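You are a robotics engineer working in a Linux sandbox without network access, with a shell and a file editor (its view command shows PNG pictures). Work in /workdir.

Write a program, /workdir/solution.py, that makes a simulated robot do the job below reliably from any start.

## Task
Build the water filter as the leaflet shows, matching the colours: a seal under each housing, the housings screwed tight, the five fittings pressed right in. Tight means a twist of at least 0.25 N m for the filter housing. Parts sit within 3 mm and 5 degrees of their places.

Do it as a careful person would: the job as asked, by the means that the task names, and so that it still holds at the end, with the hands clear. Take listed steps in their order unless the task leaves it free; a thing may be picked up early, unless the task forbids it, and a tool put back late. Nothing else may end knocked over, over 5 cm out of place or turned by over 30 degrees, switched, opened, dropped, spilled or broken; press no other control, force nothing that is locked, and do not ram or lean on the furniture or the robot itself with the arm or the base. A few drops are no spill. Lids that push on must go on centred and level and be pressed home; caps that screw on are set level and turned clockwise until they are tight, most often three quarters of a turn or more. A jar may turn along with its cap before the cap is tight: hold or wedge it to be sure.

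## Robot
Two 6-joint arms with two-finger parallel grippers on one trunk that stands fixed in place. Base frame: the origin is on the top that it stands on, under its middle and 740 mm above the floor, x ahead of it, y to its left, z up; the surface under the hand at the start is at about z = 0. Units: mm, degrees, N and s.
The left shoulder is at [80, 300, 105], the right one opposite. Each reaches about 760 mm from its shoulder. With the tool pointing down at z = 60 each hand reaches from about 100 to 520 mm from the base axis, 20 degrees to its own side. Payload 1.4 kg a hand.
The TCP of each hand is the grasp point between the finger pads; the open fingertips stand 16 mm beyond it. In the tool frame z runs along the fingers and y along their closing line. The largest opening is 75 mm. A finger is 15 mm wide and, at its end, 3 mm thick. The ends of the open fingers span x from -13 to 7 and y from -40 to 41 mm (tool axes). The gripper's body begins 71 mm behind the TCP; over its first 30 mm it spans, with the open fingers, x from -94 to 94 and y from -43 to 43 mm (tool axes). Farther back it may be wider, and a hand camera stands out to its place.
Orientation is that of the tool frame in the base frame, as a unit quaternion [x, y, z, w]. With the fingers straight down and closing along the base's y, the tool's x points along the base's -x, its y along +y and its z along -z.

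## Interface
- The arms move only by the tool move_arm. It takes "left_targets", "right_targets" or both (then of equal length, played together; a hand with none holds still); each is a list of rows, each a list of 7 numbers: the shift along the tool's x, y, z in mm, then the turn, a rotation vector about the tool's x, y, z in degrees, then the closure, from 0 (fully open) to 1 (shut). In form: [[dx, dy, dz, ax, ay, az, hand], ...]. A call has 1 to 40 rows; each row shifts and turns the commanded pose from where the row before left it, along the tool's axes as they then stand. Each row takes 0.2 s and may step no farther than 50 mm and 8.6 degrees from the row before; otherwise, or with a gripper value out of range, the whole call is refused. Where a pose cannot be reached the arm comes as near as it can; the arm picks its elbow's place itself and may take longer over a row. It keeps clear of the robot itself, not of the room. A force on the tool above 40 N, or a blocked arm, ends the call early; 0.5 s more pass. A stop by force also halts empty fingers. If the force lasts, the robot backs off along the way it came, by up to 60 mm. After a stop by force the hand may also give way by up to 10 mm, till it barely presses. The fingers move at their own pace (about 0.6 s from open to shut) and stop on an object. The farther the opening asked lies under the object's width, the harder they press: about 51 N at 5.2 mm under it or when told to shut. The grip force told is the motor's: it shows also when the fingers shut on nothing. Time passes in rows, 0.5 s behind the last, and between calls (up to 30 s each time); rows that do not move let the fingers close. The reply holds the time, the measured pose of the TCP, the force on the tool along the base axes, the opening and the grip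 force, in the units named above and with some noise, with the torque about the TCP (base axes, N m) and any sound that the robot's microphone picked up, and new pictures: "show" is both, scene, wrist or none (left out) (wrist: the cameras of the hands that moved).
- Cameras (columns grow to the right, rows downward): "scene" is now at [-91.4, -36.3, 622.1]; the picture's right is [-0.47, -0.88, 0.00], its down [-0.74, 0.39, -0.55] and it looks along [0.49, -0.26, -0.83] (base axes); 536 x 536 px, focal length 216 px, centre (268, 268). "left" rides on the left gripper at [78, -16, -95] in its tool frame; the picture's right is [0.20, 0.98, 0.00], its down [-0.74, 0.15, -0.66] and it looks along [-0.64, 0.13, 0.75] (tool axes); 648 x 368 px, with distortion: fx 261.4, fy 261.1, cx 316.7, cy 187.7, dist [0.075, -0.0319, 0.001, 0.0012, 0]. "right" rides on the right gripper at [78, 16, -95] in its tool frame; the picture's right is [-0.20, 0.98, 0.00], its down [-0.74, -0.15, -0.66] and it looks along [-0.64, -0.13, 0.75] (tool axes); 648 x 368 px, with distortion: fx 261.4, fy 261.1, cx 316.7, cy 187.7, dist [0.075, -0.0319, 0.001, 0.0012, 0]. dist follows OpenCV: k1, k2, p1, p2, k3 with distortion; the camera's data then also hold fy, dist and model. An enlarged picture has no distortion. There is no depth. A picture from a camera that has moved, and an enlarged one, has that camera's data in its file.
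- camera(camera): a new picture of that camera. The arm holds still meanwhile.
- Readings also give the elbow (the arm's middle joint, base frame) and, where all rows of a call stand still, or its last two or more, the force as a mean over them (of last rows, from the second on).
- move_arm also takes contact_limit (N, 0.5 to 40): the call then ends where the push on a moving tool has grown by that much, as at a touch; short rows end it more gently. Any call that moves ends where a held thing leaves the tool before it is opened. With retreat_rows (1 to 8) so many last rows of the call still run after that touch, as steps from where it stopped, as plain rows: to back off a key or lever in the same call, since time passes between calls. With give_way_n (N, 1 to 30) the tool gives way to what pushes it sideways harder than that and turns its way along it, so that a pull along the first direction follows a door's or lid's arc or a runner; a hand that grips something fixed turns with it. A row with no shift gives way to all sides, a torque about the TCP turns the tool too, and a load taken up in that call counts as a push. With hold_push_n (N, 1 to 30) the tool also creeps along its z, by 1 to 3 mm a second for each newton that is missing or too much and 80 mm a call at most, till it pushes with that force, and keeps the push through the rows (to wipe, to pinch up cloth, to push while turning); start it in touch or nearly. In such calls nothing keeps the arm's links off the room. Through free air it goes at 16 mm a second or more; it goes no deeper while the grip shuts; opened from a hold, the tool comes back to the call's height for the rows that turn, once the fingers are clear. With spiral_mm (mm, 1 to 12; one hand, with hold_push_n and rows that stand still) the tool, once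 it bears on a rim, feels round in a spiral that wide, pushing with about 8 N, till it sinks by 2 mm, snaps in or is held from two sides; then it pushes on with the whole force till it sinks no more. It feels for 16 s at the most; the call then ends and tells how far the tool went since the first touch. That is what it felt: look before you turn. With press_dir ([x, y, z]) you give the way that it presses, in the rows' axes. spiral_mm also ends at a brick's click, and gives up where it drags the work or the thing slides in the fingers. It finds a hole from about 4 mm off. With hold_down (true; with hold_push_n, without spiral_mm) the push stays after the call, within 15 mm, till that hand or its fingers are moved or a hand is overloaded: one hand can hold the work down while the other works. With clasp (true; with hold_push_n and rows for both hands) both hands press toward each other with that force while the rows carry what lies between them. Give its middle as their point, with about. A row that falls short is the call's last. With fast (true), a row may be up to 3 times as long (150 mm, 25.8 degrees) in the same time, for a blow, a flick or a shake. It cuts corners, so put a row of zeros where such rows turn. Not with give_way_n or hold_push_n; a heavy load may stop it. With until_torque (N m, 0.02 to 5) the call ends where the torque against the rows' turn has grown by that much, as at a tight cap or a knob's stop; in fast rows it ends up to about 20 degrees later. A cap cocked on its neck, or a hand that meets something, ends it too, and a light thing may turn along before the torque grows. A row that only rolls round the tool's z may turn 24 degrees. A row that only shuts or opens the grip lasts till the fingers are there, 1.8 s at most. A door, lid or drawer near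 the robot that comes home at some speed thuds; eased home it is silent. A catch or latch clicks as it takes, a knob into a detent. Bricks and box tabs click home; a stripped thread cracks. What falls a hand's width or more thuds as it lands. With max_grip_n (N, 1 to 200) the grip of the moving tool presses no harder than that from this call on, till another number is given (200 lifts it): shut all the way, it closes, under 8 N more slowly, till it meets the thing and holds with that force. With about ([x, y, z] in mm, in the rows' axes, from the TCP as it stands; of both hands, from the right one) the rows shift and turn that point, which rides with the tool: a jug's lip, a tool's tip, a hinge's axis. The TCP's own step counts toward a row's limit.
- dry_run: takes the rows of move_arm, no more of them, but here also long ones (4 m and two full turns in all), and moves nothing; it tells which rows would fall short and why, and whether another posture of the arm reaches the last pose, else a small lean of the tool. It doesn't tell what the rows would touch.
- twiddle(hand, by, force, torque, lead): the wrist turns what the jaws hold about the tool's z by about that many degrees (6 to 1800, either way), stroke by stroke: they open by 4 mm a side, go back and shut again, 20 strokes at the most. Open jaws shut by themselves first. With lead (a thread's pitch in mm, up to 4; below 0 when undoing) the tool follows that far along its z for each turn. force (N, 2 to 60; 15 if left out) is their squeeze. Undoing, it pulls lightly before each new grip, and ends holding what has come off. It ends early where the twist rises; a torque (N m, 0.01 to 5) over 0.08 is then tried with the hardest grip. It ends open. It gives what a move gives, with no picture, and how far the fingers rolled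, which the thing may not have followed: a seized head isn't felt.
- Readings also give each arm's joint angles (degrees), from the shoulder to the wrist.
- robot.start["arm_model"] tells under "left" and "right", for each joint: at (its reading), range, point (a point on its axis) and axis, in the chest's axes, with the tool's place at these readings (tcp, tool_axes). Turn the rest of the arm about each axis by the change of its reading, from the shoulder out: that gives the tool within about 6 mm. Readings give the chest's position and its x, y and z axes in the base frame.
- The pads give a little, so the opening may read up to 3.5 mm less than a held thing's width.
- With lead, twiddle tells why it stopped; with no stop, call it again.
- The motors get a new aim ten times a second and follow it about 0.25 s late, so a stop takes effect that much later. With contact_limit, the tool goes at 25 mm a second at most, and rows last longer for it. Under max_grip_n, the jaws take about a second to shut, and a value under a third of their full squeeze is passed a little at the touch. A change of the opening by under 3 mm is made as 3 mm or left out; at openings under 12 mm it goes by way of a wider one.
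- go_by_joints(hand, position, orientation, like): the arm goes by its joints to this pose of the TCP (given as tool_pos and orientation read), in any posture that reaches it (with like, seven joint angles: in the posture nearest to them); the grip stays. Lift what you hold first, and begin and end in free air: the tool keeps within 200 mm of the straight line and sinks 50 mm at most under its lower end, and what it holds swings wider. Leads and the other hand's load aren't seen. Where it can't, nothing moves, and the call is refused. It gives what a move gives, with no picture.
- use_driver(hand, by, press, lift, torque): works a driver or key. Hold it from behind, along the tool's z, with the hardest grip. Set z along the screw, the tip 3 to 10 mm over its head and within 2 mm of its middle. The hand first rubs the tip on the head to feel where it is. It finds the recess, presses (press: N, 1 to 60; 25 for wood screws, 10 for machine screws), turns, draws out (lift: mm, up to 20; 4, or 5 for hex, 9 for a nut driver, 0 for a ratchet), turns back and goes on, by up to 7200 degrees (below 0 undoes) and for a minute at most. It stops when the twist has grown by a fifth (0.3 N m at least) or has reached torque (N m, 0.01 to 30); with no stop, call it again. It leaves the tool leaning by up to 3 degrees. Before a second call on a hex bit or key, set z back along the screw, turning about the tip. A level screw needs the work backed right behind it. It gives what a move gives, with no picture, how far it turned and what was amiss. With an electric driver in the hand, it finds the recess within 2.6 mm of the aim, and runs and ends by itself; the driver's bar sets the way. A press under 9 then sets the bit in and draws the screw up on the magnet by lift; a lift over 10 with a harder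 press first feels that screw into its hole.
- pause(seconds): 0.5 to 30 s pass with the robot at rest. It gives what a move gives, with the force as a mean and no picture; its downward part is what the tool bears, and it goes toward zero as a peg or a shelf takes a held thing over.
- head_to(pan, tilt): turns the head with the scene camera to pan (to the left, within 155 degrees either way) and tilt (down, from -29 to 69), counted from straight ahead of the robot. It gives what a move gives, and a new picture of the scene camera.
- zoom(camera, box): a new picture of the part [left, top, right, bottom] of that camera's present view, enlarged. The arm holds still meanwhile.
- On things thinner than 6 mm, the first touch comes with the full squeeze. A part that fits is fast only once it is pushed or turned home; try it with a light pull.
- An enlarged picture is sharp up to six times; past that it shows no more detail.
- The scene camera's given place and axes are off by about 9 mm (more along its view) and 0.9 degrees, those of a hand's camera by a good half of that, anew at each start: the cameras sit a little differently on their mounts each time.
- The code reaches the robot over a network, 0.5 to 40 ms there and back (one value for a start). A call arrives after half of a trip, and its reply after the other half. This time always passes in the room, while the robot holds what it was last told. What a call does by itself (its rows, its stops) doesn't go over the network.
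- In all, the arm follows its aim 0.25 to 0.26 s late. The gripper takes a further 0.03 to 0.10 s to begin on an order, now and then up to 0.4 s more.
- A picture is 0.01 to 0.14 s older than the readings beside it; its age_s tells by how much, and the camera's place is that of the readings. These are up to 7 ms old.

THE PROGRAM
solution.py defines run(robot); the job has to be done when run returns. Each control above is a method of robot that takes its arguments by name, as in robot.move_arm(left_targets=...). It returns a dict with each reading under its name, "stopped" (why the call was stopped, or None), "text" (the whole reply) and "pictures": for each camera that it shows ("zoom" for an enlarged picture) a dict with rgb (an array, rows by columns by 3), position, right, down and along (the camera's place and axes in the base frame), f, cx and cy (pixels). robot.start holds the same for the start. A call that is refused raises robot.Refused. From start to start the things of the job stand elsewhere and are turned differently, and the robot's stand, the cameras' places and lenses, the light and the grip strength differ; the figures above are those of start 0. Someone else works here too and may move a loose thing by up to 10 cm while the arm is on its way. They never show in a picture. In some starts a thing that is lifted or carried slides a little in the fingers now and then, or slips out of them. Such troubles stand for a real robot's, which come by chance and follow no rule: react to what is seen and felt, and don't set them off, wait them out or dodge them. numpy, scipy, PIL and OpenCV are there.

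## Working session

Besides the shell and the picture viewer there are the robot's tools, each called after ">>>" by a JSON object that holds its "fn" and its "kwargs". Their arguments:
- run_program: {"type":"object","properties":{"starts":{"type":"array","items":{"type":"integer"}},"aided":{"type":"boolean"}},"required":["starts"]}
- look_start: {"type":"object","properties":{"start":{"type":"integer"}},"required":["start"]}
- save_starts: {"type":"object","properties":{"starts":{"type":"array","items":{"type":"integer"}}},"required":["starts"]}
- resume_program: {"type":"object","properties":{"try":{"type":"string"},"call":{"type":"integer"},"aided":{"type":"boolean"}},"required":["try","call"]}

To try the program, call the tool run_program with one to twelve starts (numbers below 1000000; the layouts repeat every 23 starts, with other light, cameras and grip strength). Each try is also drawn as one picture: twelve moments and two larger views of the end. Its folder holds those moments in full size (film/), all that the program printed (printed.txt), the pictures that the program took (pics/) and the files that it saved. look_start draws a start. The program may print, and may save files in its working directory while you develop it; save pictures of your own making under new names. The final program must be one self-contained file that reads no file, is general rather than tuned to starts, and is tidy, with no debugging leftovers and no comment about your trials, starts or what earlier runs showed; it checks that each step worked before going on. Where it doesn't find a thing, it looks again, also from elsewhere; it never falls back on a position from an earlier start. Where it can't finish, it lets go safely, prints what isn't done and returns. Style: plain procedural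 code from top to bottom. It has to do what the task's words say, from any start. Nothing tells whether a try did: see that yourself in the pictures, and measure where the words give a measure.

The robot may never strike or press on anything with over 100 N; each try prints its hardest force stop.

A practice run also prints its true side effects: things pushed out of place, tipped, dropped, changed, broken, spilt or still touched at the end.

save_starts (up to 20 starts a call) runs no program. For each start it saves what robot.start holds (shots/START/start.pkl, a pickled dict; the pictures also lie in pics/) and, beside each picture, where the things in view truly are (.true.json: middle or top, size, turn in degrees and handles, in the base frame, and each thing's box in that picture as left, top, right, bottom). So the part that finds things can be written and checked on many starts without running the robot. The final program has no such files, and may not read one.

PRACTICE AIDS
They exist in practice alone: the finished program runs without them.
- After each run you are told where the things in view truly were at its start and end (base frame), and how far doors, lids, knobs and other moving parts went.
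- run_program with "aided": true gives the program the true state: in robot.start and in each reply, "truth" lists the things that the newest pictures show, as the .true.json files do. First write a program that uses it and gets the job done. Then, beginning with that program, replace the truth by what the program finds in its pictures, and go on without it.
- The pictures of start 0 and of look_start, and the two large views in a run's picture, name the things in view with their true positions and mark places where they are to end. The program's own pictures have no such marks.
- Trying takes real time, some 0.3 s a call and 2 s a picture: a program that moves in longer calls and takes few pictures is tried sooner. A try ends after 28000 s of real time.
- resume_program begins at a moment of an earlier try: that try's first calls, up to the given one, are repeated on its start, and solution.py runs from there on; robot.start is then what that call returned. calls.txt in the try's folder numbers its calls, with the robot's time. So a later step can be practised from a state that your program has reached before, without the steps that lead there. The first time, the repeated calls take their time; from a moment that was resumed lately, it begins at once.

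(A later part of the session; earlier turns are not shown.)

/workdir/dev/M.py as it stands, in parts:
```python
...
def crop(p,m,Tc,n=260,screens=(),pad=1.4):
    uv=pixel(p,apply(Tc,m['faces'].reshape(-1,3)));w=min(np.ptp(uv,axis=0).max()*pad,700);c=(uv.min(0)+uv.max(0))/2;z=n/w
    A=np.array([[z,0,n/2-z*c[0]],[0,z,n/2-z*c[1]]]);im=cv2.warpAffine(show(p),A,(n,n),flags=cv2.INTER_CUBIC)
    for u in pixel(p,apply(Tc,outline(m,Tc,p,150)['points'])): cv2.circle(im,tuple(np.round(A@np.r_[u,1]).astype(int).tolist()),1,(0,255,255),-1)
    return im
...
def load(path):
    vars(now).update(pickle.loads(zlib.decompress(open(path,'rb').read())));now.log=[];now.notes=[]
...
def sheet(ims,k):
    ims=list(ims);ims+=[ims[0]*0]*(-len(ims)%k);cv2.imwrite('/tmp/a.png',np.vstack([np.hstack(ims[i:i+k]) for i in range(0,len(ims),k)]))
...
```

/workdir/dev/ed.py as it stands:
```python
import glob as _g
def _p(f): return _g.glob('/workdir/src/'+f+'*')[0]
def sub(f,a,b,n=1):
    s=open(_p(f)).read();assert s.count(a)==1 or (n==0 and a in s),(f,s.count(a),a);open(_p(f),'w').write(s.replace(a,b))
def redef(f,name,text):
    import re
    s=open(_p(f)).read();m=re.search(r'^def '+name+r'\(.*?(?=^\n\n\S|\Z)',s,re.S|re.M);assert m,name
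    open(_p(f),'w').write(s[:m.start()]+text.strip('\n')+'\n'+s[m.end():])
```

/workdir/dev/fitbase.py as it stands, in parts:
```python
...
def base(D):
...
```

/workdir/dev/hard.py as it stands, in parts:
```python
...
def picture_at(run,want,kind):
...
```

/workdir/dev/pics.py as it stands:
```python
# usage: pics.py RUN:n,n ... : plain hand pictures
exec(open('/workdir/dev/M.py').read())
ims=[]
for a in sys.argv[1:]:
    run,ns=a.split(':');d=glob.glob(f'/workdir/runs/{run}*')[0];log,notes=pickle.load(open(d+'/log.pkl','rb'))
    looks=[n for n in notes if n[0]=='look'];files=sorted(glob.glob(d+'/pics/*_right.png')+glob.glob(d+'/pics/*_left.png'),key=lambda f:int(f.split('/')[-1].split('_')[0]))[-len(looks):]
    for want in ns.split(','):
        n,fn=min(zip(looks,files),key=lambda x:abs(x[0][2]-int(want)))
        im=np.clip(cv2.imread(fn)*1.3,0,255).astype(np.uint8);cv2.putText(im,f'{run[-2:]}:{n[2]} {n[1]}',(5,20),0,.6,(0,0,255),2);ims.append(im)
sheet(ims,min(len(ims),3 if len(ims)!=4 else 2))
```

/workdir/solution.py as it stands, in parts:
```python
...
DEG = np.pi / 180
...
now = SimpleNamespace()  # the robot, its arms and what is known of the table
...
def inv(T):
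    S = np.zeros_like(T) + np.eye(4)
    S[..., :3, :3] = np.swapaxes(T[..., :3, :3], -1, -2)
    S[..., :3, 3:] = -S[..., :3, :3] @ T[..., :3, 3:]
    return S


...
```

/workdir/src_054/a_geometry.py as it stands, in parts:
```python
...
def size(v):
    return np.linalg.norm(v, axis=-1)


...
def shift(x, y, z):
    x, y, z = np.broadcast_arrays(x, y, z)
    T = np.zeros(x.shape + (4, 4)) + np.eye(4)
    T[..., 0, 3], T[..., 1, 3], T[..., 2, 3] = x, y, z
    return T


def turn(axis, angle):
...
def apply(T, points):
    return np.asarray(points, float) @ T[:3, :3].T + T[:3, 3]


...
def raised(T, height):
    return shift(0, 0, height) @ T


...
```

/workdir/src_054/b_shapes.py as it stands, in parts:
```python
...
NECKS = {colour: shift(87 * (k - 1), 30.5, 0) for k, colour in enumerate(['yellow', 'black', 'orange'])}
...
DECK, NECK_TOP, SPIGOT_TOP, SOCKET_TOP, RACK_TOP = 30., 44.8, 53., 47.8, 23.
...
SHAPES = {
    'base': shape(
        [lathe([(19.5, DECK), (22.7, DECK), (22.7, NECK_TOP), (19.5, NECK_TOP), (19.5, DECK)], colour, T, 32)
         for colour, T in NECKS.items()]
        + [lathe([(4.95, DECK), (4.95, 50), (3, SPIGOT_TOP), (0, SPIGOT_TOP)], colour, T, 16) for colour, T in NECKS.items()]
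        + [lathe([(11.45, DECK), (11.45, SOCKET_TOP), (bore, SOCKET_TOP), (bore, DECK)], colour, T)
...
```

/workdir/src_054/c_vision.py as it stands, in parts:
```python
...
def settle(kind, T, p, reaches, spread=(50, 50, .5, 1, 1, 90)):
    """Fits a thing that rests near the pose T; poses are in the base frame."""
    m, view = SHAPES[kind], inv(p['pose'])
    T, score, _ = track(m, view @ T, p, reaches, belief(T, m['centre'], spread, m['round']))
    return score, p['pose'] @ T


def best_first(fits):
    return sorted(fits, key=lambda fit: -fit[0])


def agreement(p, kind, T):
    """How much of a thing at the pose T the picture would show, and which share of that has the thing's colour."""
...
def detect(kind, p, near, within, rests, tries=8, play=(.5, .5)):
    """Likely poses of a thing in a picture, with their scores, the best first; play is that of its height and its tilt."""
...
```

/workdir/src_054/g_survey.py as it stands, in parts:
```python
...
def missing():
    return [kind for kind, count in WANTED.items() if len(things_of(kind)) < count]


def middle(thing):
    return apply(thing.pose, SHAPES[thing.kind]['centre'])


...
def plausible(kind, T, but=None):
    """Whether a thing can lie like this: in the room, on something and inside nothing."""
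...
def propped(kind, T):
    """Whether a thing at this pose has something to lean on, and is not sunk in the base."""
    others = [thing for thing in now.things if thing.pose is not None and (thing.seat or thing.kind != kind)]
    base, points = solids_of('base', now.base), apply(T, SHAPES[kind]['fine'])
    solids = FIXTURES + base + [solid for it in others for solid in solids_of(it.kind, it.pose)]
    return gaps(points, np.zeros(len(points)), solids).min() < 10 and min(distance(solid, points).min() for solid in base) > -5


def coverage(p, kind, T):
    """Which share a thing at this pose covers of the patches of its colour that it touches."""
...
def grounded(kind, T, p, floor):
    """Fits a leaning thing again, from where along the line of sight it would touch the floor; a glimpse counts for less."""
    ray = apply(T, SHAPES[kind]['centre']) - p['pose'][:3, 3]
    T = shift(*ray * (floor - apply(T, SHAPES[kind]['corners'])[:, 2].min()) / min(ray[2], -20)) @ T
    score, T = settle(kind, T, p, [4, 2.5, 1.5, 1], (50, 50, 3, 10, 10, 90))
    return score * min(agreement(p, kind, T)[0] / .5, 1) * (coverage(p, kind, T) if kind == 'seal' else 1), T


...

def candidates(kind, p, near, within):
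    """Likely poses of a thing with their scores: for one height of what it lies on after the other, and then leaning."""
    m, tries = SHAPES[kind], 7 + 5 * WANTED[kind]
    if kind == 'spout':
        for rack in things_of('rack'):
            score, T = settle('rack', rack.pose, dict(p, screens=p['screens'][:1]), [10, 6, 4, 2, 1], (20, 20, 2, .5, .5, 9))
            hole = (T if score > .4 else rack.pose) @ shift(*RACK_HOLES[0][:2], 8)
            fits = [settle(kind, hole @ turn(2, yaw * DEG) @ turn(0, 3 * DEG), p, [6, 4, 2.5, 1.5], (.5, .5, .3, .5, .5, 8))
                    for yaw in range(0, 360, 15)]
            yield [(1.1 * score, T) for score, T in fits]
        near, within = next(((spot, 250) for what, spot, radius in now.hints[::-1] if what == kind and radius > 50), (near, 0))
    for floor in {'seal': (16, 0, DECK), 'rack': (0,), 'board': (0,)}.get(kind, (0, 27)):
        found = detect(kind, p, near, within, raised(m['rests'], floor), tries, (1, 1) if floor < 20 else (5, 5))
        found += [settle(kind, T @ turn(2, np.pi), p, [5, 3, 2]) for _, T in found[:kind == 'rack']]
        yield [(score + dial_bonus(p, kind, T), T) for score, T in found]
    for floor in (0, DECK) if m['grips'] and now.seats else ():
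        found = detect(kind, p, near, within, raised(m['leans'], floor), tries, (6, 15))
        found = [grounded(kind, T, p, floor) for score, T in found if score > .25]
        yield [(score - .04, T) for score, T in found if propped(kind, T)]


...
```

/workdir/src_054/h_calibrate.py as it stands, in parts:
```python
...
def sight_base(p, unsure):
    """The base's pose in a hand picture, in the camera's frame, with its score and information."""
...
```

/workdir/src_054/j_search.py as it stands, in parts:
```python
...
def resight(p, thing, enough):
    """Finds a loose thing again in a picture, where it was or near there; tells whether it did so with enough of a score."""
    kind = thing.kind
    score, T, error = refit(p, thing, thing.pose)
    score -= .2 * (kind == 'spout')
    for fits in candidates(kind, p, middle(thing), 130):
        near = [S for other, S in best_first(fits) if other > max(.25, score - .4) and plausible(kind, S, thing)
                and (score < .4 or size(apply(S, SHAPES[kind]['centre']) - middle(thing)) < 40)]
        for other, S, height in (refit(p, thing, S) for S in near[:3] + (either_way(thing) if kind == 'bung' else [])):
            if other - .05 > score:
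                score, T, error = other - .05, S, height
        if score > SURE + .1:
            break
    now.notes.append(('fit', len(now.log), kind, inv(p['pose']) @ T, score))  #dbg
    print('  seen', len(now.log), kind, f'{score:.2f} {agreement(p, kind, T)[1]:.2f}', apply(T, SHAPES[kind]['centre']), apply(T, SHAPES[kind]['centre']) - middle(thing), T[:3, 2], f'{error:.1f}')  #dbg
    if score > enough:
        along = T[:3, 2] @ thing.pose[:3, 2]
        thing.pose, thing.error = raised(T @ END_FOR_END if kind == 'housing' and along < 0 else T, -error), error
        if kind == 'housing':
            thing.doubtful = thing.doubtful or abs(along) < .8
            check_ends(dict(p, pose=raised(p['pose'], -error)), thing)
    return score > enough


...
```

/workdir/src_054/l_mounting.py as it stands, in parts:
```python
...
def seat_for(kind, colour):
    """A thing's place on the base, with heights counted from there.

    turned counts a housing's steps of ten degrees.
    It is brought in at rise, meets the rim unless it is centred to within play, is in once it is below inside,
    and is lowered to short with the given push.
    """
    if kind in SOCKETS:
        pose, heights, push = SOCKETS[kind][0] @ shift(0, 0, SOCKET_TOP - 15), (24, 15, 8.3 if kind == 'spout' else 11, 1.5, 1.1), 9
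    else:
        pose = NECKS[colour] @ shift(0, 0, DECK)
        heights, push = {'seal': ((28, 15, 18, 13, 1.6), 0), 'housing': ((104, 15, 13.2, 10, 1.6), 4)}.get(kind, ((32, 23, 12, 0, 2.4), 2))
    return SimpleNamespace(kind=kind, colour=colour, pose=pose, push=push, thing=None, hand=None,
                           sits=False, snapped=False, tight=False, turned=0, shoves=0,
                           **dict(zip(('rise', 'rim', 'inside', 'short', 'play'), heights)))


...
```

```bash
cd /workdir && grep -v '^  turn' runs/054_start78/trace.txt | cut -c1-150 | grep -v '^  search\|^  held\|^  off\|MISS\|^   at' | sed -n '/measured 212/,$p' | head -130; python dev/pics.py 054_start78:64,98,133,143,170,184,206,210
```

```text
  measured 212 0.27 base 0.82 [ 0.3 -0.1  7.   0.  -0.   7.6] True
  seen 213 seal 0.86 0.84 [ 420.4 -161.2   19. ] [100.6   0.9 -29.6] [ 0.1 -0.   1. ] -1.1
Setback: the seal does not sit right
PLAN 214 seal 2.0 right [ 420.4 -161.2   20.1]   [-0.  0. -1.] [ 0. 26. 18.] [  0   0 -28]
  seen 216 seal 0.96 0.99 [ 417.2 -160.5   22.1] [-3.2  0.7  2. ] [-0. -0.  1.] 3.1
  at 218 [ 0.1  1.  -1.2] [-1.3 -0.6  1.9]
  grip 220 5.2 4.7 [-0.9  0.9 -0.1] [ 0.5 -0.1  7. ]
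SEAT 222 seal 0.0 105
== 222 held seal cpu 104 t 479
  measured 233 0.80 base 0.79 [  0.2  -0.5   6.8   0.3  -0.1 111.4] True
  seen 234 seal 0.92 0.96 [ 314.7 -163.5   40.8] [-1.6 -0.6  1.5] [ 0. -0.  1.] 1.3
Setback: the seal does not sit right
PLAN 236 seal 4.3 right [ 314.7 -163.5   39.5]   [-0.  0. -1.] [ 0. 26. 18.] [  0   0 -28]
  seen 238 seal 0.80 0.86 [ 317.5 -163.1   39.7] [2.8 0.4 0.2] [ 0.  -0.1  1. ] -1.9
  at 240 [-0.3 -0.1 -0.4] [-0.7 -1.5  2. ]
  grip 242 12.6 4.7 [-0.   4.3  5.2] [-0.7 -1.1  4.3]
Setback: the fingers missed the seal
PLAN 246 seal 5.3 right [ 317.5 -163.1   41.6]   [-0.  0. -1.] [  0. -26.  18.] [  0   0 -28]
  seen 248 seal 0.84 0.95 [ 315.7 -162.3   41.3] [-1.8  0.8 -0.3] [ 0. -0.  1.] 1.7
  at 250 [ 0.4 -0.7  0.4] [-1.5 -0.6  0.7]
  grip 252 11.1 4.7 [ 2.1 -4.4  4.5] [-0.5 -0.8  5.6]
  seen 255 seal 0.81 0.96 [ 315.3 -162.9   40.6] [-0.4 -0.6  1.1] [-0. -0.  1.] 1.1
Setback: the seal did not come along
PLAN 258 seal 8.5 right [ 315.3 -162.9   39.6]   [-0.  0. -1.] [  0. -26.  18.] [  0   0 -28]
  seen 261 seal 0.74 0.95 [ 315.2 -163.5   40.4] [-0.1 -0.6  0.8] [ 0. -0.  1.] 1.0
  at 263 [-0.7 -0.8 -1.3] [ 0.2 -0.8  2.7]
  grip 265 10.4 4.7 [ 1.2 -3.4  4.8] [ 0.6 -0.1  5.4]
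Setback: the seal is stuck
PLAN 271 seal 8.2 left [ 324.1 -157.2   43.1]   [-0.3  0.  -0.9] [  1.5 -26.   20.1] [  0   0 -28]
  BASE MOVED 275 0.75 [-12.5   6.3  -0.1  -0.4   0.2  -1.2]
  seen 275 seal 0.75 0.94 [ 323.3 -149.9   39.2] [-0.9  7.3 -3.9] [ 0. -0.  1.] -3.4
  at 280 [ 0.7  0.3 -7.3] [-3.9  6.7  2. ]
Something is in the way to the seal
  grip 280 17.8 4.7 [ 0.7  0.3 -7.3] [-3.9  6.7  2. ]
Setback: the fingers missed the seal
PLAN 284 seal 9.0 right [ 323.3 -149.9   42.6]   [-0.  0. -1.] [  0. -26.  18.] [  0   0 -28]
  seen 288 seal 0.81 0.94 [ 322.4 -151.5   40.8] [-0.9 -1.6 -1.8] [ 0. -0.  1.] -1.6
  at 290 [-0.9 -1.4  0.2] [-1.   0.2  1.6]
  grip 292 13.7 4.7 [-0.3 -6.   6.1] [0.4 0.1 6.7]
Setback: the fingers missed the seal
PLAN 296 seal 9.3 left [ 322.4 -151.5   42.5]   [ 0.2  0.  -1. ] [ -0.6 -26.   19.1] [  0   0 -28]
  seen 299 seal 0.82 0.87 [ 318.2 -152.4   39.1] [-4.2 -0.9 -3.3] [ 0. -0.  1.] -3.4
  at 301 [ 0.7 -2.3  0.3] [ 1.7 -0.2  1.7]
  grip 303 10.7 4.7 [ 1.1 -5.3  4. ] [ 3.8 -2.9  3.7]
Setback: the seal is stuck
PLAN 309 seal 12.7 right [ 323.2 -155.4   41.8]   [-0.  0. -1.] [  0. -26.  18.] [  0   0 -28]
  seen 312 seal 0.82 0.90 [ 322.3 -154.    41.3] [-0.9  1.5 -0.5] [-0.  0.  1.] -0.4
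  at 315 [-0.1 -0.5 -0.3] [-0.6 -0.3  0.5]
  grip 317 10.7 4.7 [ 0.3 -4.1  4.1] [-0.5 -0.8  5.1]
  seen 320 seal 0.72 0.90 [ 321.1 -153.1   42.6] [-1.2  0.8  0.9] [0. 0. 1.] 0.4
Setback: the seal did not come along
PLAN 323 seal 12.6 left [ 321.1 -153.1   42.2]   [-0.3  0.  -0.9] [ 1.5 26.  20.1] [  0   0 -28]
  travel 324 7.6 [-0.2  0.5  3.7]
  seen 327 seal 0.78 0.93 [ 322.8 -152.2   39.1] [ 1.6  1.  -3.1] [ 0. -0.  1.] -3.0
  at 330 [-1.4 -0.3 -1.5] [0.4 0.6 1.6]
  grip 332 11.1 4.7 [2.2 2.8 8. ] [0.2 0.7 3.3]
Setback: the seal is stuck
PLAN 338 seal 16.0 left [ 325.1 -152.7   41.6]   [-0.3  0.  -0.9] [  1.5 -26.   20.1] [  0   0 -28]
  drift 340 [ 0.1 -1.1  1.7 -1.   0.3 -0.1]
  seen 343 seal 0.66 0.86 [ 320.4 -148.8   37.8] [-4.8  4.  -3.8] [-0.1  0.1  1. ] -6.4
  at 345 [-0.8  0.3 -9.8] [-3.5  4.1  3.8]
Something is in the way to the seal
  grip 345 17.8 4.7 [-0.8  0.3 -9.8] [-3.5  4.1  3.8]
Setback: the fingers missed the seal
PLAN 349 seal 15.1 right [ 320.4 -148.8   44.2]   [-0.  0. -1.] [ 0. 26. 18.] [  0   0 -28]
  drift 350 [ 1.4 -0.2  0.2 -0.1 -1.9 -0.1]
  seen 355 seal 0.79 0.94 [ 322.9 -151.7   37.9] [ 2.6 -3.  -6.4] [-0.1  0.1  1. ] -6.8
  at 358 [ 0.5 -0.3  0.2] [0.  0.  0.8]
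  grip 360 12.2 4.7 [1.3 2.4 2.5] [-0.8  1.7  6.8]
STOP 361  51.8, 97.3, 74.5]
right_elbow: [84.0, -288.9, 369.3]
right hand out of reach, approached as far as the arm can: row 1 (row 1: the arm can't take that pose from this posture; short by 0.0 mm and 3.0 degre
right joints allow a turn about the tool's [0.1 1.1 0.3] [24.5  2.7 30.7 52.2 -8.9 75.6] [-0.2  1.4  0.7  0.4 -1.6  1.2]
Setback: the right arm could not reach a place
PLAN 364 seal 17.6 right [ 322.9 -151.7   44.7]   [-0.  0. -1.] [  0. -26.  18.] [  0   0 -28]
  seen 366 seal 0.76 0.97 [ 323.1 -150.8   40.2] [ 0.2  0.9 -4.5] [-0. -0.  1.] -1.2
  at 368 [ 1.3 -1.6 -1.9] [0.  0.6 1.7]
  grip 370 12.9 4.7 [ 3.6 -5.8  5. ] [-1.3 -1.   5.3]
Setback: the fingers missed the seal
PLAN 374 seal 19.8 left [ 323.1 -150.8   41.4]   [-0.3  0.  -0.9] [ 1.5 26.  20.1] [  0   0 -28]
  drift 375 [-1.2 -0.7  0.  -0.3  1.5  0. ]
  seen 379 seal 0.77 0.95 [ 322.1 -152.6   39.1] [-1.1 -1.8 -2.3] [ 0. -0.  1.] -2.5
  at 381 [ 0.3 -0.4 -1. ] [-0.6  2.6  0.5]
  grip 383 11.1 4.7 [3.1 3.1 7.7] [-1.1  3.9  2.2]
SEAT 385 seal 1.5 15
== 385 held seal cpu 133 t 847
STOP 386  [-0.7  1.6  0. ] [-62.4  54.  -55.8  70.2  -4.    5.2] [-0.8  2.   1.9 -2.5  0.6 -2.8]
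Setback: the left arm was stopped in row 6 (left hand): the held thing left the tool
Setback: the seal has slipped out
  found 397 seal 0.73 [ 326.7 -153.    33.4] [0. 0. 1.]
Setback: the seal has dropped into its seat
  measured 441 0.51 base 0.79 [ 0.2  0.3 -0.9 -0.1  0.1 85.8] True
== 441 mounted seal cpu 167 t 1024
== 441 done seal cpu 167 t 1024
  BASE MOVED 452 0.77 [ 2.5 -3.2  0.9  0.   0.2  0.2]
  BASE MOVED 454 0.80 [-4.2  1.7  1.1 -0.1  0.4  0.2]
Setback: no seal is to be found
  BASE MOVED 488 0.85 [ 4.5 -1.2 -1.2 -0.3 -0.1 -0.1]
Setback: no seal is to be found
  drift 515 [-1.1  0.1 -1.1  0.4  1.5  0.2]
Setback: no seal is to be found
Setback: no seal is to be found
  drift 586 [-1.6 -0.3  0.3 -0.1  0.7 -0.1]
Setback: no seal is to be found
  drift 623 [-1.3  0.1 -0.9  0.1  0.9  0.1]
Setback: no seal is to be found
Setback: no seal is to be found
  BASE MOVED 670 0.81 [-4.3  1.3  1.7 -0.   0.4 -0.1]
  drift 674 [-0.1 -1.3  1.7 -1.2  0.1  0.1]
  drift 685 [-1.7 -0.2 -0.3 -0.   1.9  0.1]
Setback: no seal is to be found
  drift 721 [-1.8 -0.4  0.4 -0.2  1.5  0.2]
  BASE MOVED 732 0.71 [ 4.  -2.8 -0.4 -0.5  0.1  0.1]
Setback: no seal is to be found
  BASE MOVED 745 0.75 [-1.   4.1  1.6  0.2  0.4  0.1]
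  drift 765 [ 1.1  0.  -1.2  0.6 -1.   0. ]
Setback: no seal is to be found
  travel 798 7.8 [-1.8  0.5 -2.1]
Setback: no seal is to be found
  drift 806 [ 1.3 -0.6 -0.2  0.1 -1.8 -0.4]
  BASE MOVED 815 0.80 [ 0.3 -5.3 -1.2 -0.5 -0.   0.2]
  drift 821 [ 1.3 -0.  -0.8  0.5 -1.4 -0.2]
  BASE MOVED 825 0.66 [ 2.2  3.5  0.8 -0.   0.1 -0.2]
Setback: no seal is to be found
  BASE MOVED 852 0.83 [-4.6  0.1  0.8 -0.1  0.2 -0.1]
  drift 865 [ 1.2 -0.3 -0.9  0.3 -1.3 -0. ]
Setback: no seal is to be found
  drift 875 [-1.8 -0.4  0.5 -0.4  1.4  0.3]
  travel 895 7.6 [ 0.4 -1.8  2.8]
Setback: no seal is to be found
```

View /tmp/a.png

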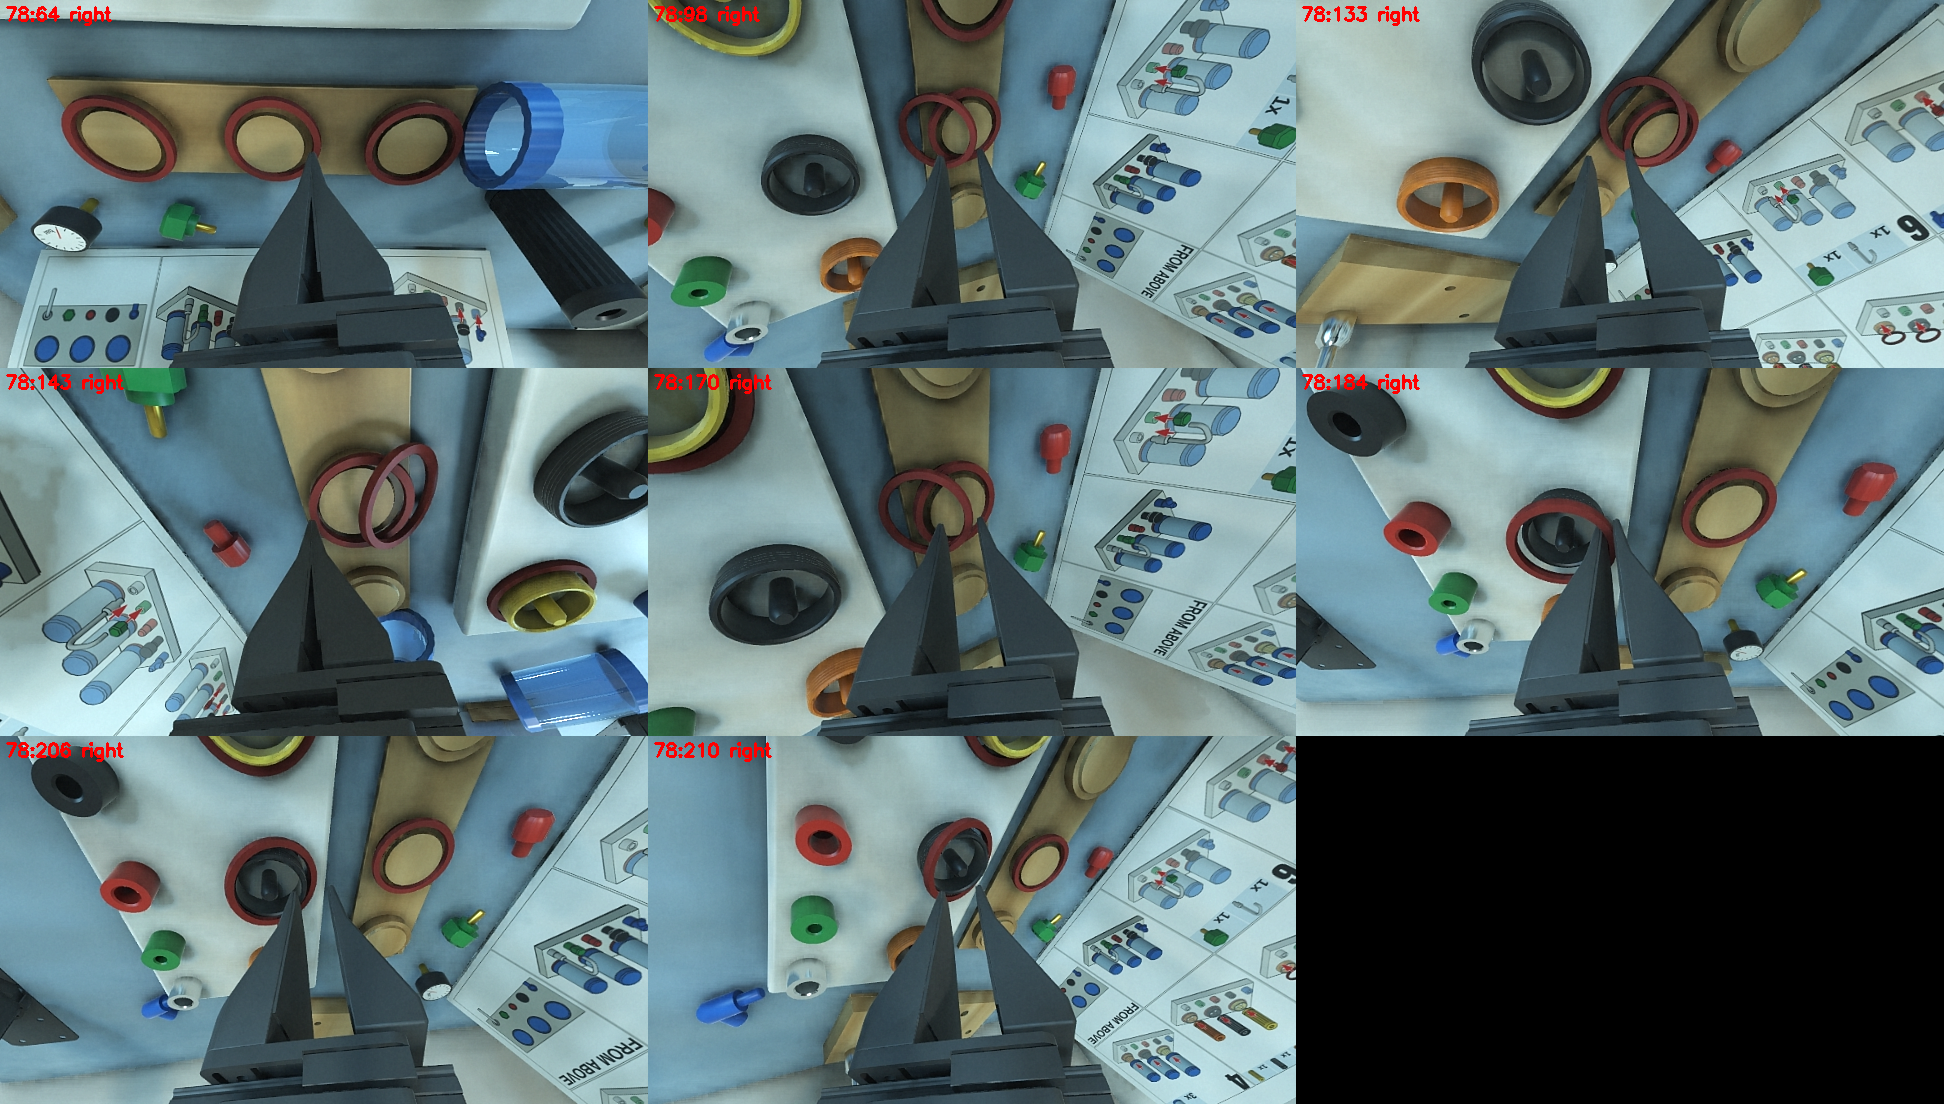

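```bash
cd /workdir && python dev/reseen.py 054_start78:seal:206,208,210,212,213,216,234; grep -n "held 17[79]\|held 18[14]" runs/054_start78/trace.txt; python - <<'E'
import pickle,numpy as np,glob
np.set_printoptions(precision=1,suppress=True)
for d in sorted(glob.glob('/workdir/runs/05[34]_*')):
    log,notes=pickle.load(open(d+'/log.pkl','rb'))
    offs=[l for l in open(d+'/trace.txt') if l.startswith('  off')]
    looks={n[2]:n for n in notes if n[0]=='look'}
    out=[]
    for l in offs:
        n=int(l.split()[1]);k=looks.get(n)
        if k and k[6]=='seal':
            z=float(l.split('[')[2].split(']')[0].split()[2]);f=float(l.split('[')[4].split(']')[0].split()[2])
            if z<19 or f>4: out.append('%.0f/%.0f/%.0fN'%(k[7][2,3],z,f))
    print(d[-11:],' '.join(out))
E
```

```text
78 206 6.0s  | 0.64[ 419 -161  20]1.00 | | 0.53[ 322 -166  32]1.00 0.05[ 312 -203  32]1.00 | 0.52[ 415 -157  21]0.18 0.47[ 410 -154  26]0.20 | 0.25[ 323 -155  53]0.56 0.16[ 333 -165  56]0.42
78 208 6.2s  | 0.73[ 420 -161  19]1.00 | | | 0.59[ 435 -168  7]1.00 0.53[ 430 -165  9]0.99 | 0.10[ 353 -131  60]0.00 0.07[ 358 -133  50]0.73
78 210 7.2s  | 0.72[ 419 -160  19]1.00 | | | 0.47[ 403 -157  27]0.20 0.45[ 433 -168  6]1.00 | 0.09[ 360 -144  50]0.69 0.04[ 329 -146  59]0.01
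78 212 5.3s  | 0.66[ 419 -161  19]1.00 | | | 0.61[ 429 -168  7]0.99 0.59[ 433 -166  8]1.00 | 0.12[ 352 -131  57]0.36 0.08[ 364 -151  49]0.78
78 213 5.0s  | 0.68[ 419 -161  19]1.00 | | | 0.62[ 430 -167  7]0.99 0.60[ 433 -167  8]1.00 | 0.13[ 356 -143  51]0.71 0.13[ 357 -139  50]0.76
78 216 5.6s  | 0.75[ 418 -161  20]1.00 | | 0.81[ 417 -161  23]1.00 | 0.66[ 414 -160  21]0.61 0.64[ 414 -160  21]0.62 | 
78 234 4.9s  | | | 0.78[ 315 -163  40]1.00 | | 0.66[ 313 -164  39]0.99 0.65[ 313 -164  39]0.99
113:  held 177 0.64 [-1.2  1.6  0.4] 3.1 5.5
116:  held 179 0.64 [-0.4  0.   0.1] 0.2 5.5
118:  held 181 0.67 [ 0.5 -0.  -0.1] 0.1 5.5
120:  held 184 0.66 [ 1.2  0.  -0.2] 0.1 5.5
053_start59 17/15/5N 17/16/6N 18/15/6N
053_start60 18/14/2N 17/15/5N 16/15/5N
053_start61 16/15/4N 16/16/6N 17/16/5N
053_start62 15/15/5N 15/16/5N 17/14/4N
053_start63 19/16/7N 20/15/7N 21/13/4N
053_start64 18/14/4N 17/17/6N 16/21/9N 14/19/9N 14/19/-2N 15/18/7N 15/14/5N
053_start65 14/20/11N 15/16/3N 11/21/10N 12/20/12N 15/17/9N 19/15/4N
053_start66 18/24/8N 16/15/7N 20/15/4N
053_start67 18/15/5N 17/17/6N 17/16/4N
053_start68 19/13/4N 18/14/5N
053_start69 18/18/7N 20/16/4N 20/16/9N
053_start71 20/16/5N 20/14/4N 20/16/6N
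054_start72 20/14/5N 19/16/6N
054_start73 18/15/4N 17/16/7N 22/13/3N
054_start74 15/17/6N 15/16/6N 15/16/7N
054_start75 16/16/6N 17/16/5N 17/15/6N
054_start76 16/15/5N 13/17/7N 15/14/4N
054_start77 17/15/3N 16/16/6N 16/15/5N
054_start78 20/14/6N 14/20/9N 14/20/9N 14/20/10N 14/15/2N 18/17/6N
054_start80 15/17/8N 16/16/6N 16/16/6N
054_start81 16/15/5N 17/15/4N 17/15/4N
054_start82 18/14/4N 16/16/6N 17/14/6N
054_start83 17/14/4N 16/16/6N 16/16/6N
054_start84 18/14/4N 17/16/6N 17/15/4N
```

View /tmp/a.png

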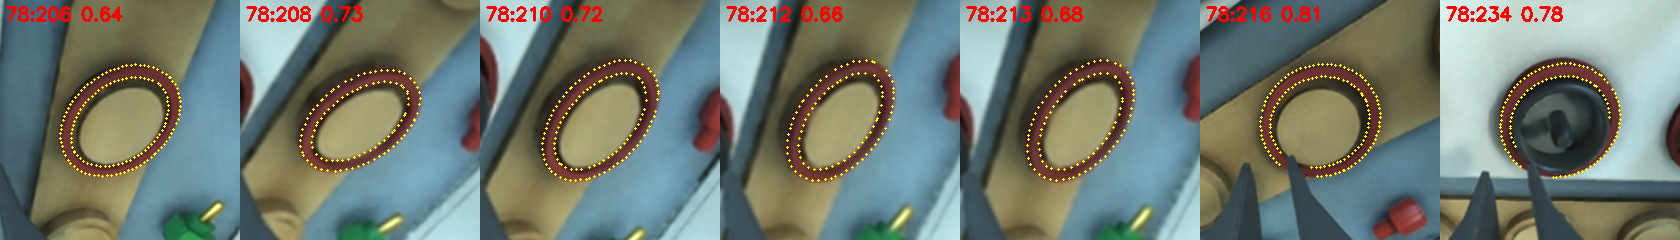

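```bash
cd /workdir && cat > dev/askew.py <<'E'
exec(open('/workdir/dev/hard.py').read())
ims=[]
for n in (206,208,210,212,216):
    p=picture_at('054_start78',n,'seal');seat=now.base@NECKS['black']@shift(0,0,DECK)
    fits=[]
    for yaw in range(0,360,30):
        for tilt,z,off in ((17,7.5,0),(17,7.5,3),(10,11,0),(0,15,0),(30,14,8)):
            T=seat@turn(2,yaw*DEG)@shift(-off,0,z)@turn(1,tilt*DEG)
            fits.append(settle('seal',T,p,[6,4,2.5,1.5,1],(5,5,3,8,8,90)))
    s,T=best_first(fits)[0];L=inv(seat)@T
    print(n,'%.2f'%s,L[:3,3],L[:3,2],agreement(p,'seal',T),coverage(p,'seal',T),plausible('seal',T),propped('seal',T),apply(L,SHAPES['seal']['corners'])[:,2].min())
    ims.append(crop(p,SHAPES['seal'],inv(p['pose'])@T,300,pad=1.6))
    found=detect('seal',p,seat[:3,3],50,raised(SHAPES['seal']['leans'],DECK),22,(6,15))
    for s,T in found[:3]:
        g=grounded('seal',T,p,DECK);L=inv(seat)@T;G=inv(seat)@g[1];print('    %.2f'%s,L[:3,3],L[:3,2],'-> %.2f'%g[0],G[:3,3],G[:3,2],propped('seal',g[1]))
sheet(ims,5)
E
python dev/askew.py
```

```text
206 0.77 [-0.88  2.89 12.04] [-0.11  0.3   0.95] (np.float64(0.8199443937075055), np.float64(0.956473088315673)) 0.9365079365079365 True True 3.3560245879059476
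    0.35 [-6.97  8.14 24.26] [-0.81  0.25  0.53] -> 0.29 [-5.73  6.7  21.99] [-0.82  0.12  0.56] True
    0.31 [15.89 -1.02  7.53] [ 0.14 -0.35  0.93] -> 0.13 [13.7  -0.74 10.23] [ 0.13 -0.37  0.92] False
    0.29 [ 1.8  14.53 25.47] [-0.04  0.91  0.42] -> 0.20 [ 1.93 14.52 25.38] [-0.04  0.91  0.42] True
208 0.67 [-0.91  2.49 11.51] [-0.12  0.28  0.95] (np.float64(0.6731794020420394), np.float64(0.794792253448465)) 0.9170854271356784 True True 3.369764637312498
    0.25 [-16.59   8.63  26.66] [-1.   -0.05  0.08] -> 0.06 [-17.02   8.06  28.67] [-0.99 -0.02  0.12] True
    0.25 [-30.66  -5.9   18.92] [0.42 0.53 0.73] -> 0.14 [-30.61  -5.61  18.61] [0.42 0.54 0.73] False
    0.23 [-22.99  14.81  18.73] [ 0.66 -0.18  0.73] -> 0.07 [-21.7   15.65  17.65] [ 0.64 -0.22  0.73] False
210 0.61 [-1.08  1.49 11.68] [-0.1   0.28  0.95] (np.float64(0.7008306854513872), np.float64(0.9021472531178214)) 0.9159891598915989 True True 3.5544368660601915
    0.24 [-20.51   9.98  20.53] [ 0.69 -0.16  0.7 ] -> 0.07 [-19.96  10.4   20.08] [ 0.7  -0.18  0.69] False
    0.21 [-25.07  -0.18  18.93] [0.55 0.34 0.76] -> 0.12 [-24.47   0.54  17.91] [0.55 0.33 0.77] False
    0.20 [-28.24  11.17  22.37] [ 0.89 -0.06  0.45] -> 0.08 [-28.78   9.01  24.88] [ 0.88 -0.04  0.47] False
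212 0.71 [0.17 3.82 8.85] [-0.13  0.28  0.95] (np.float64(0.5860883359885795), np.float64(0.8220056911745337)) 0.9579288025889967 True True 0.5275972799253132
    0.29 [-31.44   6.13  28.8 ] [ 0.89 -0.45  0.04] -> 0.08 [-31.34   6.37  28.64] [ 0.89 -0.45  0.04] True
    0.29 [-32.94  -3.27  18.77] [0.51 0.46 0.73] -> 0.14 [-32.73  -3.28  18.65] [0.5  0.47 0.73] False
    0.26 [-35.91   3.77  25.47] [ 0.93 -0.06  0.37] -> 0.07 [-36.32   3.16  25.99] [ 0.93 -0.06  0.37] True
216 0.47 [-1.48  2.33 15.02] [-0.02 -0.01  1.  ] (np.float64(0.11917142565723113), np.float64(1.0)) 0.9754940711462451 True True 14.527863361390752
    0.33 [11.04  4.32 29.45] [ 0.85  0.49 -0.21] -> 0.08 [ 8.89  2.31 28.71] [ 0.91  0.33 -0.24] False
    0.22 [-4.16 23.15 28.86] [ 0.36  0.92 -0.12] -> 0.06 [-3.84 20.61 28.92] [ 0.4   0.89 -0.21] False
    0.17 [-2.15 23.86 25.52] [0.51 0.78 0.37] -> 0.13 [-4.39 24.89 25.96] [0.47 0.81 0.35] True
```

View /tmp/a.png

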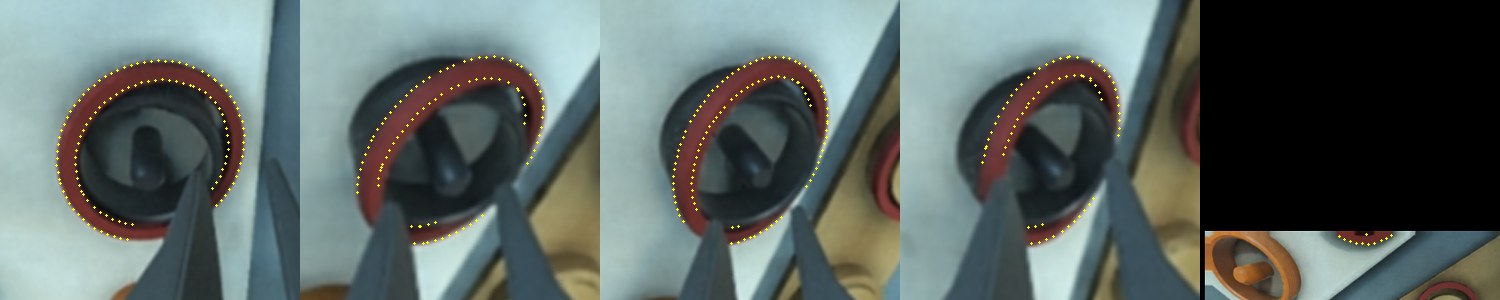

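```bash
cd /workdir && cat > /tmp/e1.py <<'E'
exec(open('/workdir/dev/ed.py').read())
sub('g', """def candidates(kind, p, near, within):""", """def hung_seals(p, neck):
    \"\"\"Fits of a seal that hangs askew on the neck at this pose, with their scores.\"\"\"
    guesses = neck @ turn(2, np.arange(0, 360, 45) * DEG) @ shift(3, 0, DECK + 11) @ turn(1, 18 * DEG)
    fits = [settle('seal', T, p, [6, 4, 2.5, 1.5, 1], (5, 5, 3, 8, 8, 90)) for T in guesses]
    return [(score * min(agreement(p, 'seal', T)[0] / .5, 1), T) for score, T in fits if T[2, 2] < np.cos(11 * DEG)]


def candidates(kind, p, near, within):""")
sub('g', """        found += [settle(kind, T @ turn(2, np.pi), p, [5, 3, 2]) for _, T in found[:kind == 'rack']]
""", """        found += [settle(kind, T @ turn(2, np.pi), p, [5, 3, 2]) for _, T in found[:kind == 'rack']]
        for seat in now.seats:
            if kind == seat.kind == 'seal' and floor == DECK:
                found += hung_seals(p, now.base @ NECKS[seat.colour])
""")
sub('j', """                and (score < .4 or size(apply(S, SHAPES[kind]['centre']) - middle(thing)) < 40)]""",
 """                and (score < .4 and kind not in missing() or size(apply(S, SHAPES[kind]['centre']) - middle(thing)) < 40)]""")
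sub('l', "{'seal': ((28, 15, 18, 13, 1.6), 0)", "{'seal': ((28, 15, 21.5, 13, 1.6), 0)")
E
python /tmp/e1.py; cat > dev/askew2.py <<'E'
exec(open('/workdir/dev/hard.py').read())
for d in sorted(glob.glob('/workdir/runs/0[45]*_start*'))[int(sys.argv[1])::2]:
    run=d.split('/')[-1]
    if run[:3] not in ('048','053','054'): continue
    log,notes=pickle.load(open(d+'/log.pkl','rb'));out=[]
    ms=[int(l.split()[1]) for l in open(d+'/trace.txt') if l.startswith('  measured')]
    for f in [f for f in notes if f[0]=='fit' and f[2]=='seal' and f[1] in ms][:7]:
        p=picture_at(run,f[1],'seal');S=p['pose']@f[3]
        T,score,info=sight_base(p,1);B=p['pose']@T
        k=min(NECKS,key=lambda c:size((B@NECKS[c])[:2,3]-S[:2,3]))
        h=best_first(hung_seals(p,B@NECKS[k]))
        o=[max([s for s,_ in hung_seals(p,B@NECKS[c])],default=0) for c in NECKS if c!=k]
        out.append('%d: %.2f hung %.2f others %.2f %.2f'%(f[1],f[4],h[0][0] if h else 0,*o))
    print(run,' | '.join(out),flush=True)
E
(python dev/askew2.py 0 > /tmp/o0 & python dev/askew2.py 1 > /tmp/o1; wait); cat /tmp/o0 /tmp/o1
```

```text
048_start47 141: 0.76 hung 0.08 others 0.01 0.00 | 160: 0.83 hung 0.59 others 0.46 0.08 | 207: 0.86 hung 0.53 others 0.00 0.06
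048_start49 91: 0.73 hung 0.49 others 0.04 0.03 | 111: 0.88 hung 0.55 others 0.11 0.04 | 133: 0.80 hung 0.53 others 0.07 0.22
048_start51 102: 0.69 hung 0.45 others 0.05 0.00 | 147: 0.76 hung 0.45 others 0.11 0.08 | 171: 0.79 hung 0.57 others 0.14 0.20
048_start53 83: 0.75 hung 0.50 others 0.04 0.00 | 106: 0.81 hung 0.49 others 0.29 0.03 | 126: 0.79 hung 0.50 others 0.00 0.23
048_start55 78: 0.71 hung 0.47 others 0.08 0.08 | 168: 0.79 hung 0.55 others 0.23 0.01 | 189: 0.82 hung 0.49 others 0.00 0.29
048_start57 87: 0.82 hung 0.47 others 0.00 0.11 | 134: 0.84 hung 0.47 others 0.07 0.34 | 155: 0.82 hung 0.53 others 0.43 0.30
053_start60 85: 0.78 hung 0.51 others 0.03 0.00 | 106: 0.85 hung 0.47 others 0.11 0.04 | 127: 0.78 hung 0.49 others 0.00 0.37
053_start62 111: 0.83 hung 0.51 others 0.09 0.00 | 130: 0.84 hung 0.47 others 0.07 0.03 | 150: 0.78 hung 0.50 others 0.00 0.47
053_start64 88: 0.83 hung 0.54 others 0.05 0.00 | 109: 0.80 hung 0.49 others 0.44 0.09 | 153: 0.63 hung 0.43 others 0.00 0.10
053_start66 87: 0.64 hung 0.43 others 0.07 0.00 | 106: 0.86 hung 0.56 others 0.17 0.07 | 126: 0.71 hung 0.48 others 0.00 0.20
053_start68 107: 0.59 hung 0.40 others 0.03 0.00 | 127: 0.76 hung 0.52 others 0.23 0.09 | 173: 0.70 hung 0.47 others 0.00 0.20
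053_start71 88: 0.81 hung 0.46 others 0.09 0.09 | 109: 0.60 hung 0.43 others 0.00 0.00 | 130: 0.87 hung 0.52 others 0.38 0.36
054_start73 100: 0.71 hung 0.48 others 0.09 0.09 | 119: 0.88 hung 0.47 others 0.02 0.43 | 143: 0.81 hung 0.53 others 0.31 0.00
054_start75 103: 0.72 hung 0.52 others 0.06 0.01 | 123: 0.84 hung 0.51 others 0.35 0.09 | 142: 0.82 hung 0.53 others 0.00 0.10
054_start77 104: 0.89 hung 0.48 others 0.08 0.09 | 123: 0.88 hung 0.50 others 0.07 0.35 | 143: 0.70 hung 0.53 others 0.44 0.14
054_start80 85: 0.68 hung 0.43 others 0.02 0.08 | 104: 0.84 hung 0.47 others 0.08 0.35 | 123: 0.69 hung 0.51 others 0.50 0.32
054_start82 100: 0.68 hung 0.43 others 0.08 0.00 | 119: 0.76 hung 0.51 others 0.12 0.05 | 140: 0.73 hung 0.48 others 0.15 0.46
054_start84 86: 0.79 hung 0.61 others 0.11 0.10 | 106: 0.86 hung 0.58 others 0.00 0.04 | 127: 0.76 hung 0.52 others 0.33 0.45
048_start48 120: 0.84 hung 0.51 others 0.08 0.09 | 140: 0.66 hung 0.43 others 0.09 0.39 | 159: 0.77 hung 0.47 others 0.49 0.33
048_start50 100: 0.87 hung 0.53 others 0.00 0.03 | 140: 0.29 hung 0.55 others 0.09 0.34 | 144: 0.32 hung 0.49 others 0.01 0.44 | 146: 0.31 hung 0.45 others 0.10 0.48 | 148: 0.32 hung 0.55 others 0.05 0.10 | 336: 0.18 hung 0.26 others 0.06 0.31 | 338: 0.14 hung 0.21 others 0.08 0.35
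048_start52 89: 0.62 hung 0.48 others 0.03 0.00 | 109: 0.89 hung 0.56 others 0.31 0.09 | 130: 0.68 hung 0.43 others 0.10 0.24
048_start54 121: 0.74 hung 0.45 others 0.06 0.09 | 140: 0.86 hung 0.49 others 0.06 0.40 | 163: 0.82 hung 0.52 others 0.35 0.30
048_start56 80: 0.74 hung 0.44 others 0.00 0.09 | 101: 0.70 hung 0.50 others 0.05 0.00 | 121: 0.86 hung 0.59 others 0.27 0.32
048_start58 140: 0.67 hung 0.46 others 0.10 0.00 | 166: 0.80 hung 0.56 others 0.16 0.04 | 210: 0.74 hung 0.47 others 0.00 0.29
053_start59 91: 0.77 hung 0.55 others 0.03 0.00 | 112: 0.86 hung 0.52 others 0.45 0.08 | 133: 0.83 hung 0.54 others 0.00 0.43
053_start61 97: 0.77 hung 0.54 others 0.09 0.06 | 116: 0.89 hung 0.54 others 0.42 0.08 | 135: 0.82 hung 0.52 others 0.36 0.40
053_start63 96: 0.74 hung 0.50 others 0.00 0.09 | 117: 0.76 hung 0.49 others 0.10 0.31 | 138: 0.81 hung 0.51 others 0.37 0.14
053_start65 154: 0.75 hung 0.51 others 0.09 0.12 | 320: 0.82 hung 0.54 others 0.29 0.05 | 425: 0.74 hung 0.63 others 0.00 0.43
053_start67 84: 0.66 hung 0.49 others 0.05 0.00 | 106: 0.83 hung 0.56 others 0.16 0.05 | 126: 0.78 hung 0.53 others 0.30 0.36
053_start69 75: 0.80 hung 0.46 others 0.00 0.09 | 96: 0.77 hung 0.52 others 0.00 0.00 | 115: 0.88 hung 0.56 others 0.00 0.15
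054_start72 93: 0.83 hung 0.52 others 0.04 0.00 | 112: 0.80 hung 0.46 others 0.00 0.03 | 132: 0.74 hung 0.47 others 0.16 0.47
054_start74 80: 0.75 hung 0.50 others 0.08 0.00 | 99: 0.85 hung 0.49 others 0.00 0.03 | 118: 0.84 hung 0.48 others 0.00 0.26
054_start76 92: 0.81 hung 0.54 others 0.08 0.08 | 114: 0.81 hung 0.52 others 0.27 0.09 | 135: 0.66 hung 0.48 others 0.00 0.07
054_start78 128: 0.85 hung 0.57 others 0.04 0.00 | 206: 0.43 hung 0.77 others 0.27 0.00 | 208: 0.22 hung 0.65 others 0.38 0.03 | 210: 0.20 hung 0.59 others 0.18 0.03 | 212: 0.27 hung 0.68 others 0.39 0.02 | 233: 0.80 hung 0.61 others 0.37 0.09 | 441: 0.51 hung 0.51 others 0.00 0.10
054_start81 117: 0.43 hung 0.71 others 0.11 0.08 | 119: 0.39 hung 0.71 others 0.09 0.08 | 121: 0.32 hung 0.76 others 0.11 0.07 | 123: 0.46 hung 0.83 others 0.08 0.01 | 143: 0.81 hung 0.45 others 0.54 0.08 | 171: 0.83 hung 0.46 others 0.00 0.16
054_start83 84: 0.80 hung 0.52 others 0.09 0.09 | 104: 0.80 hung 0.48 others 0.16 0.03 | 123: 0.80 hung 0.44 others 0.00 0.22
```

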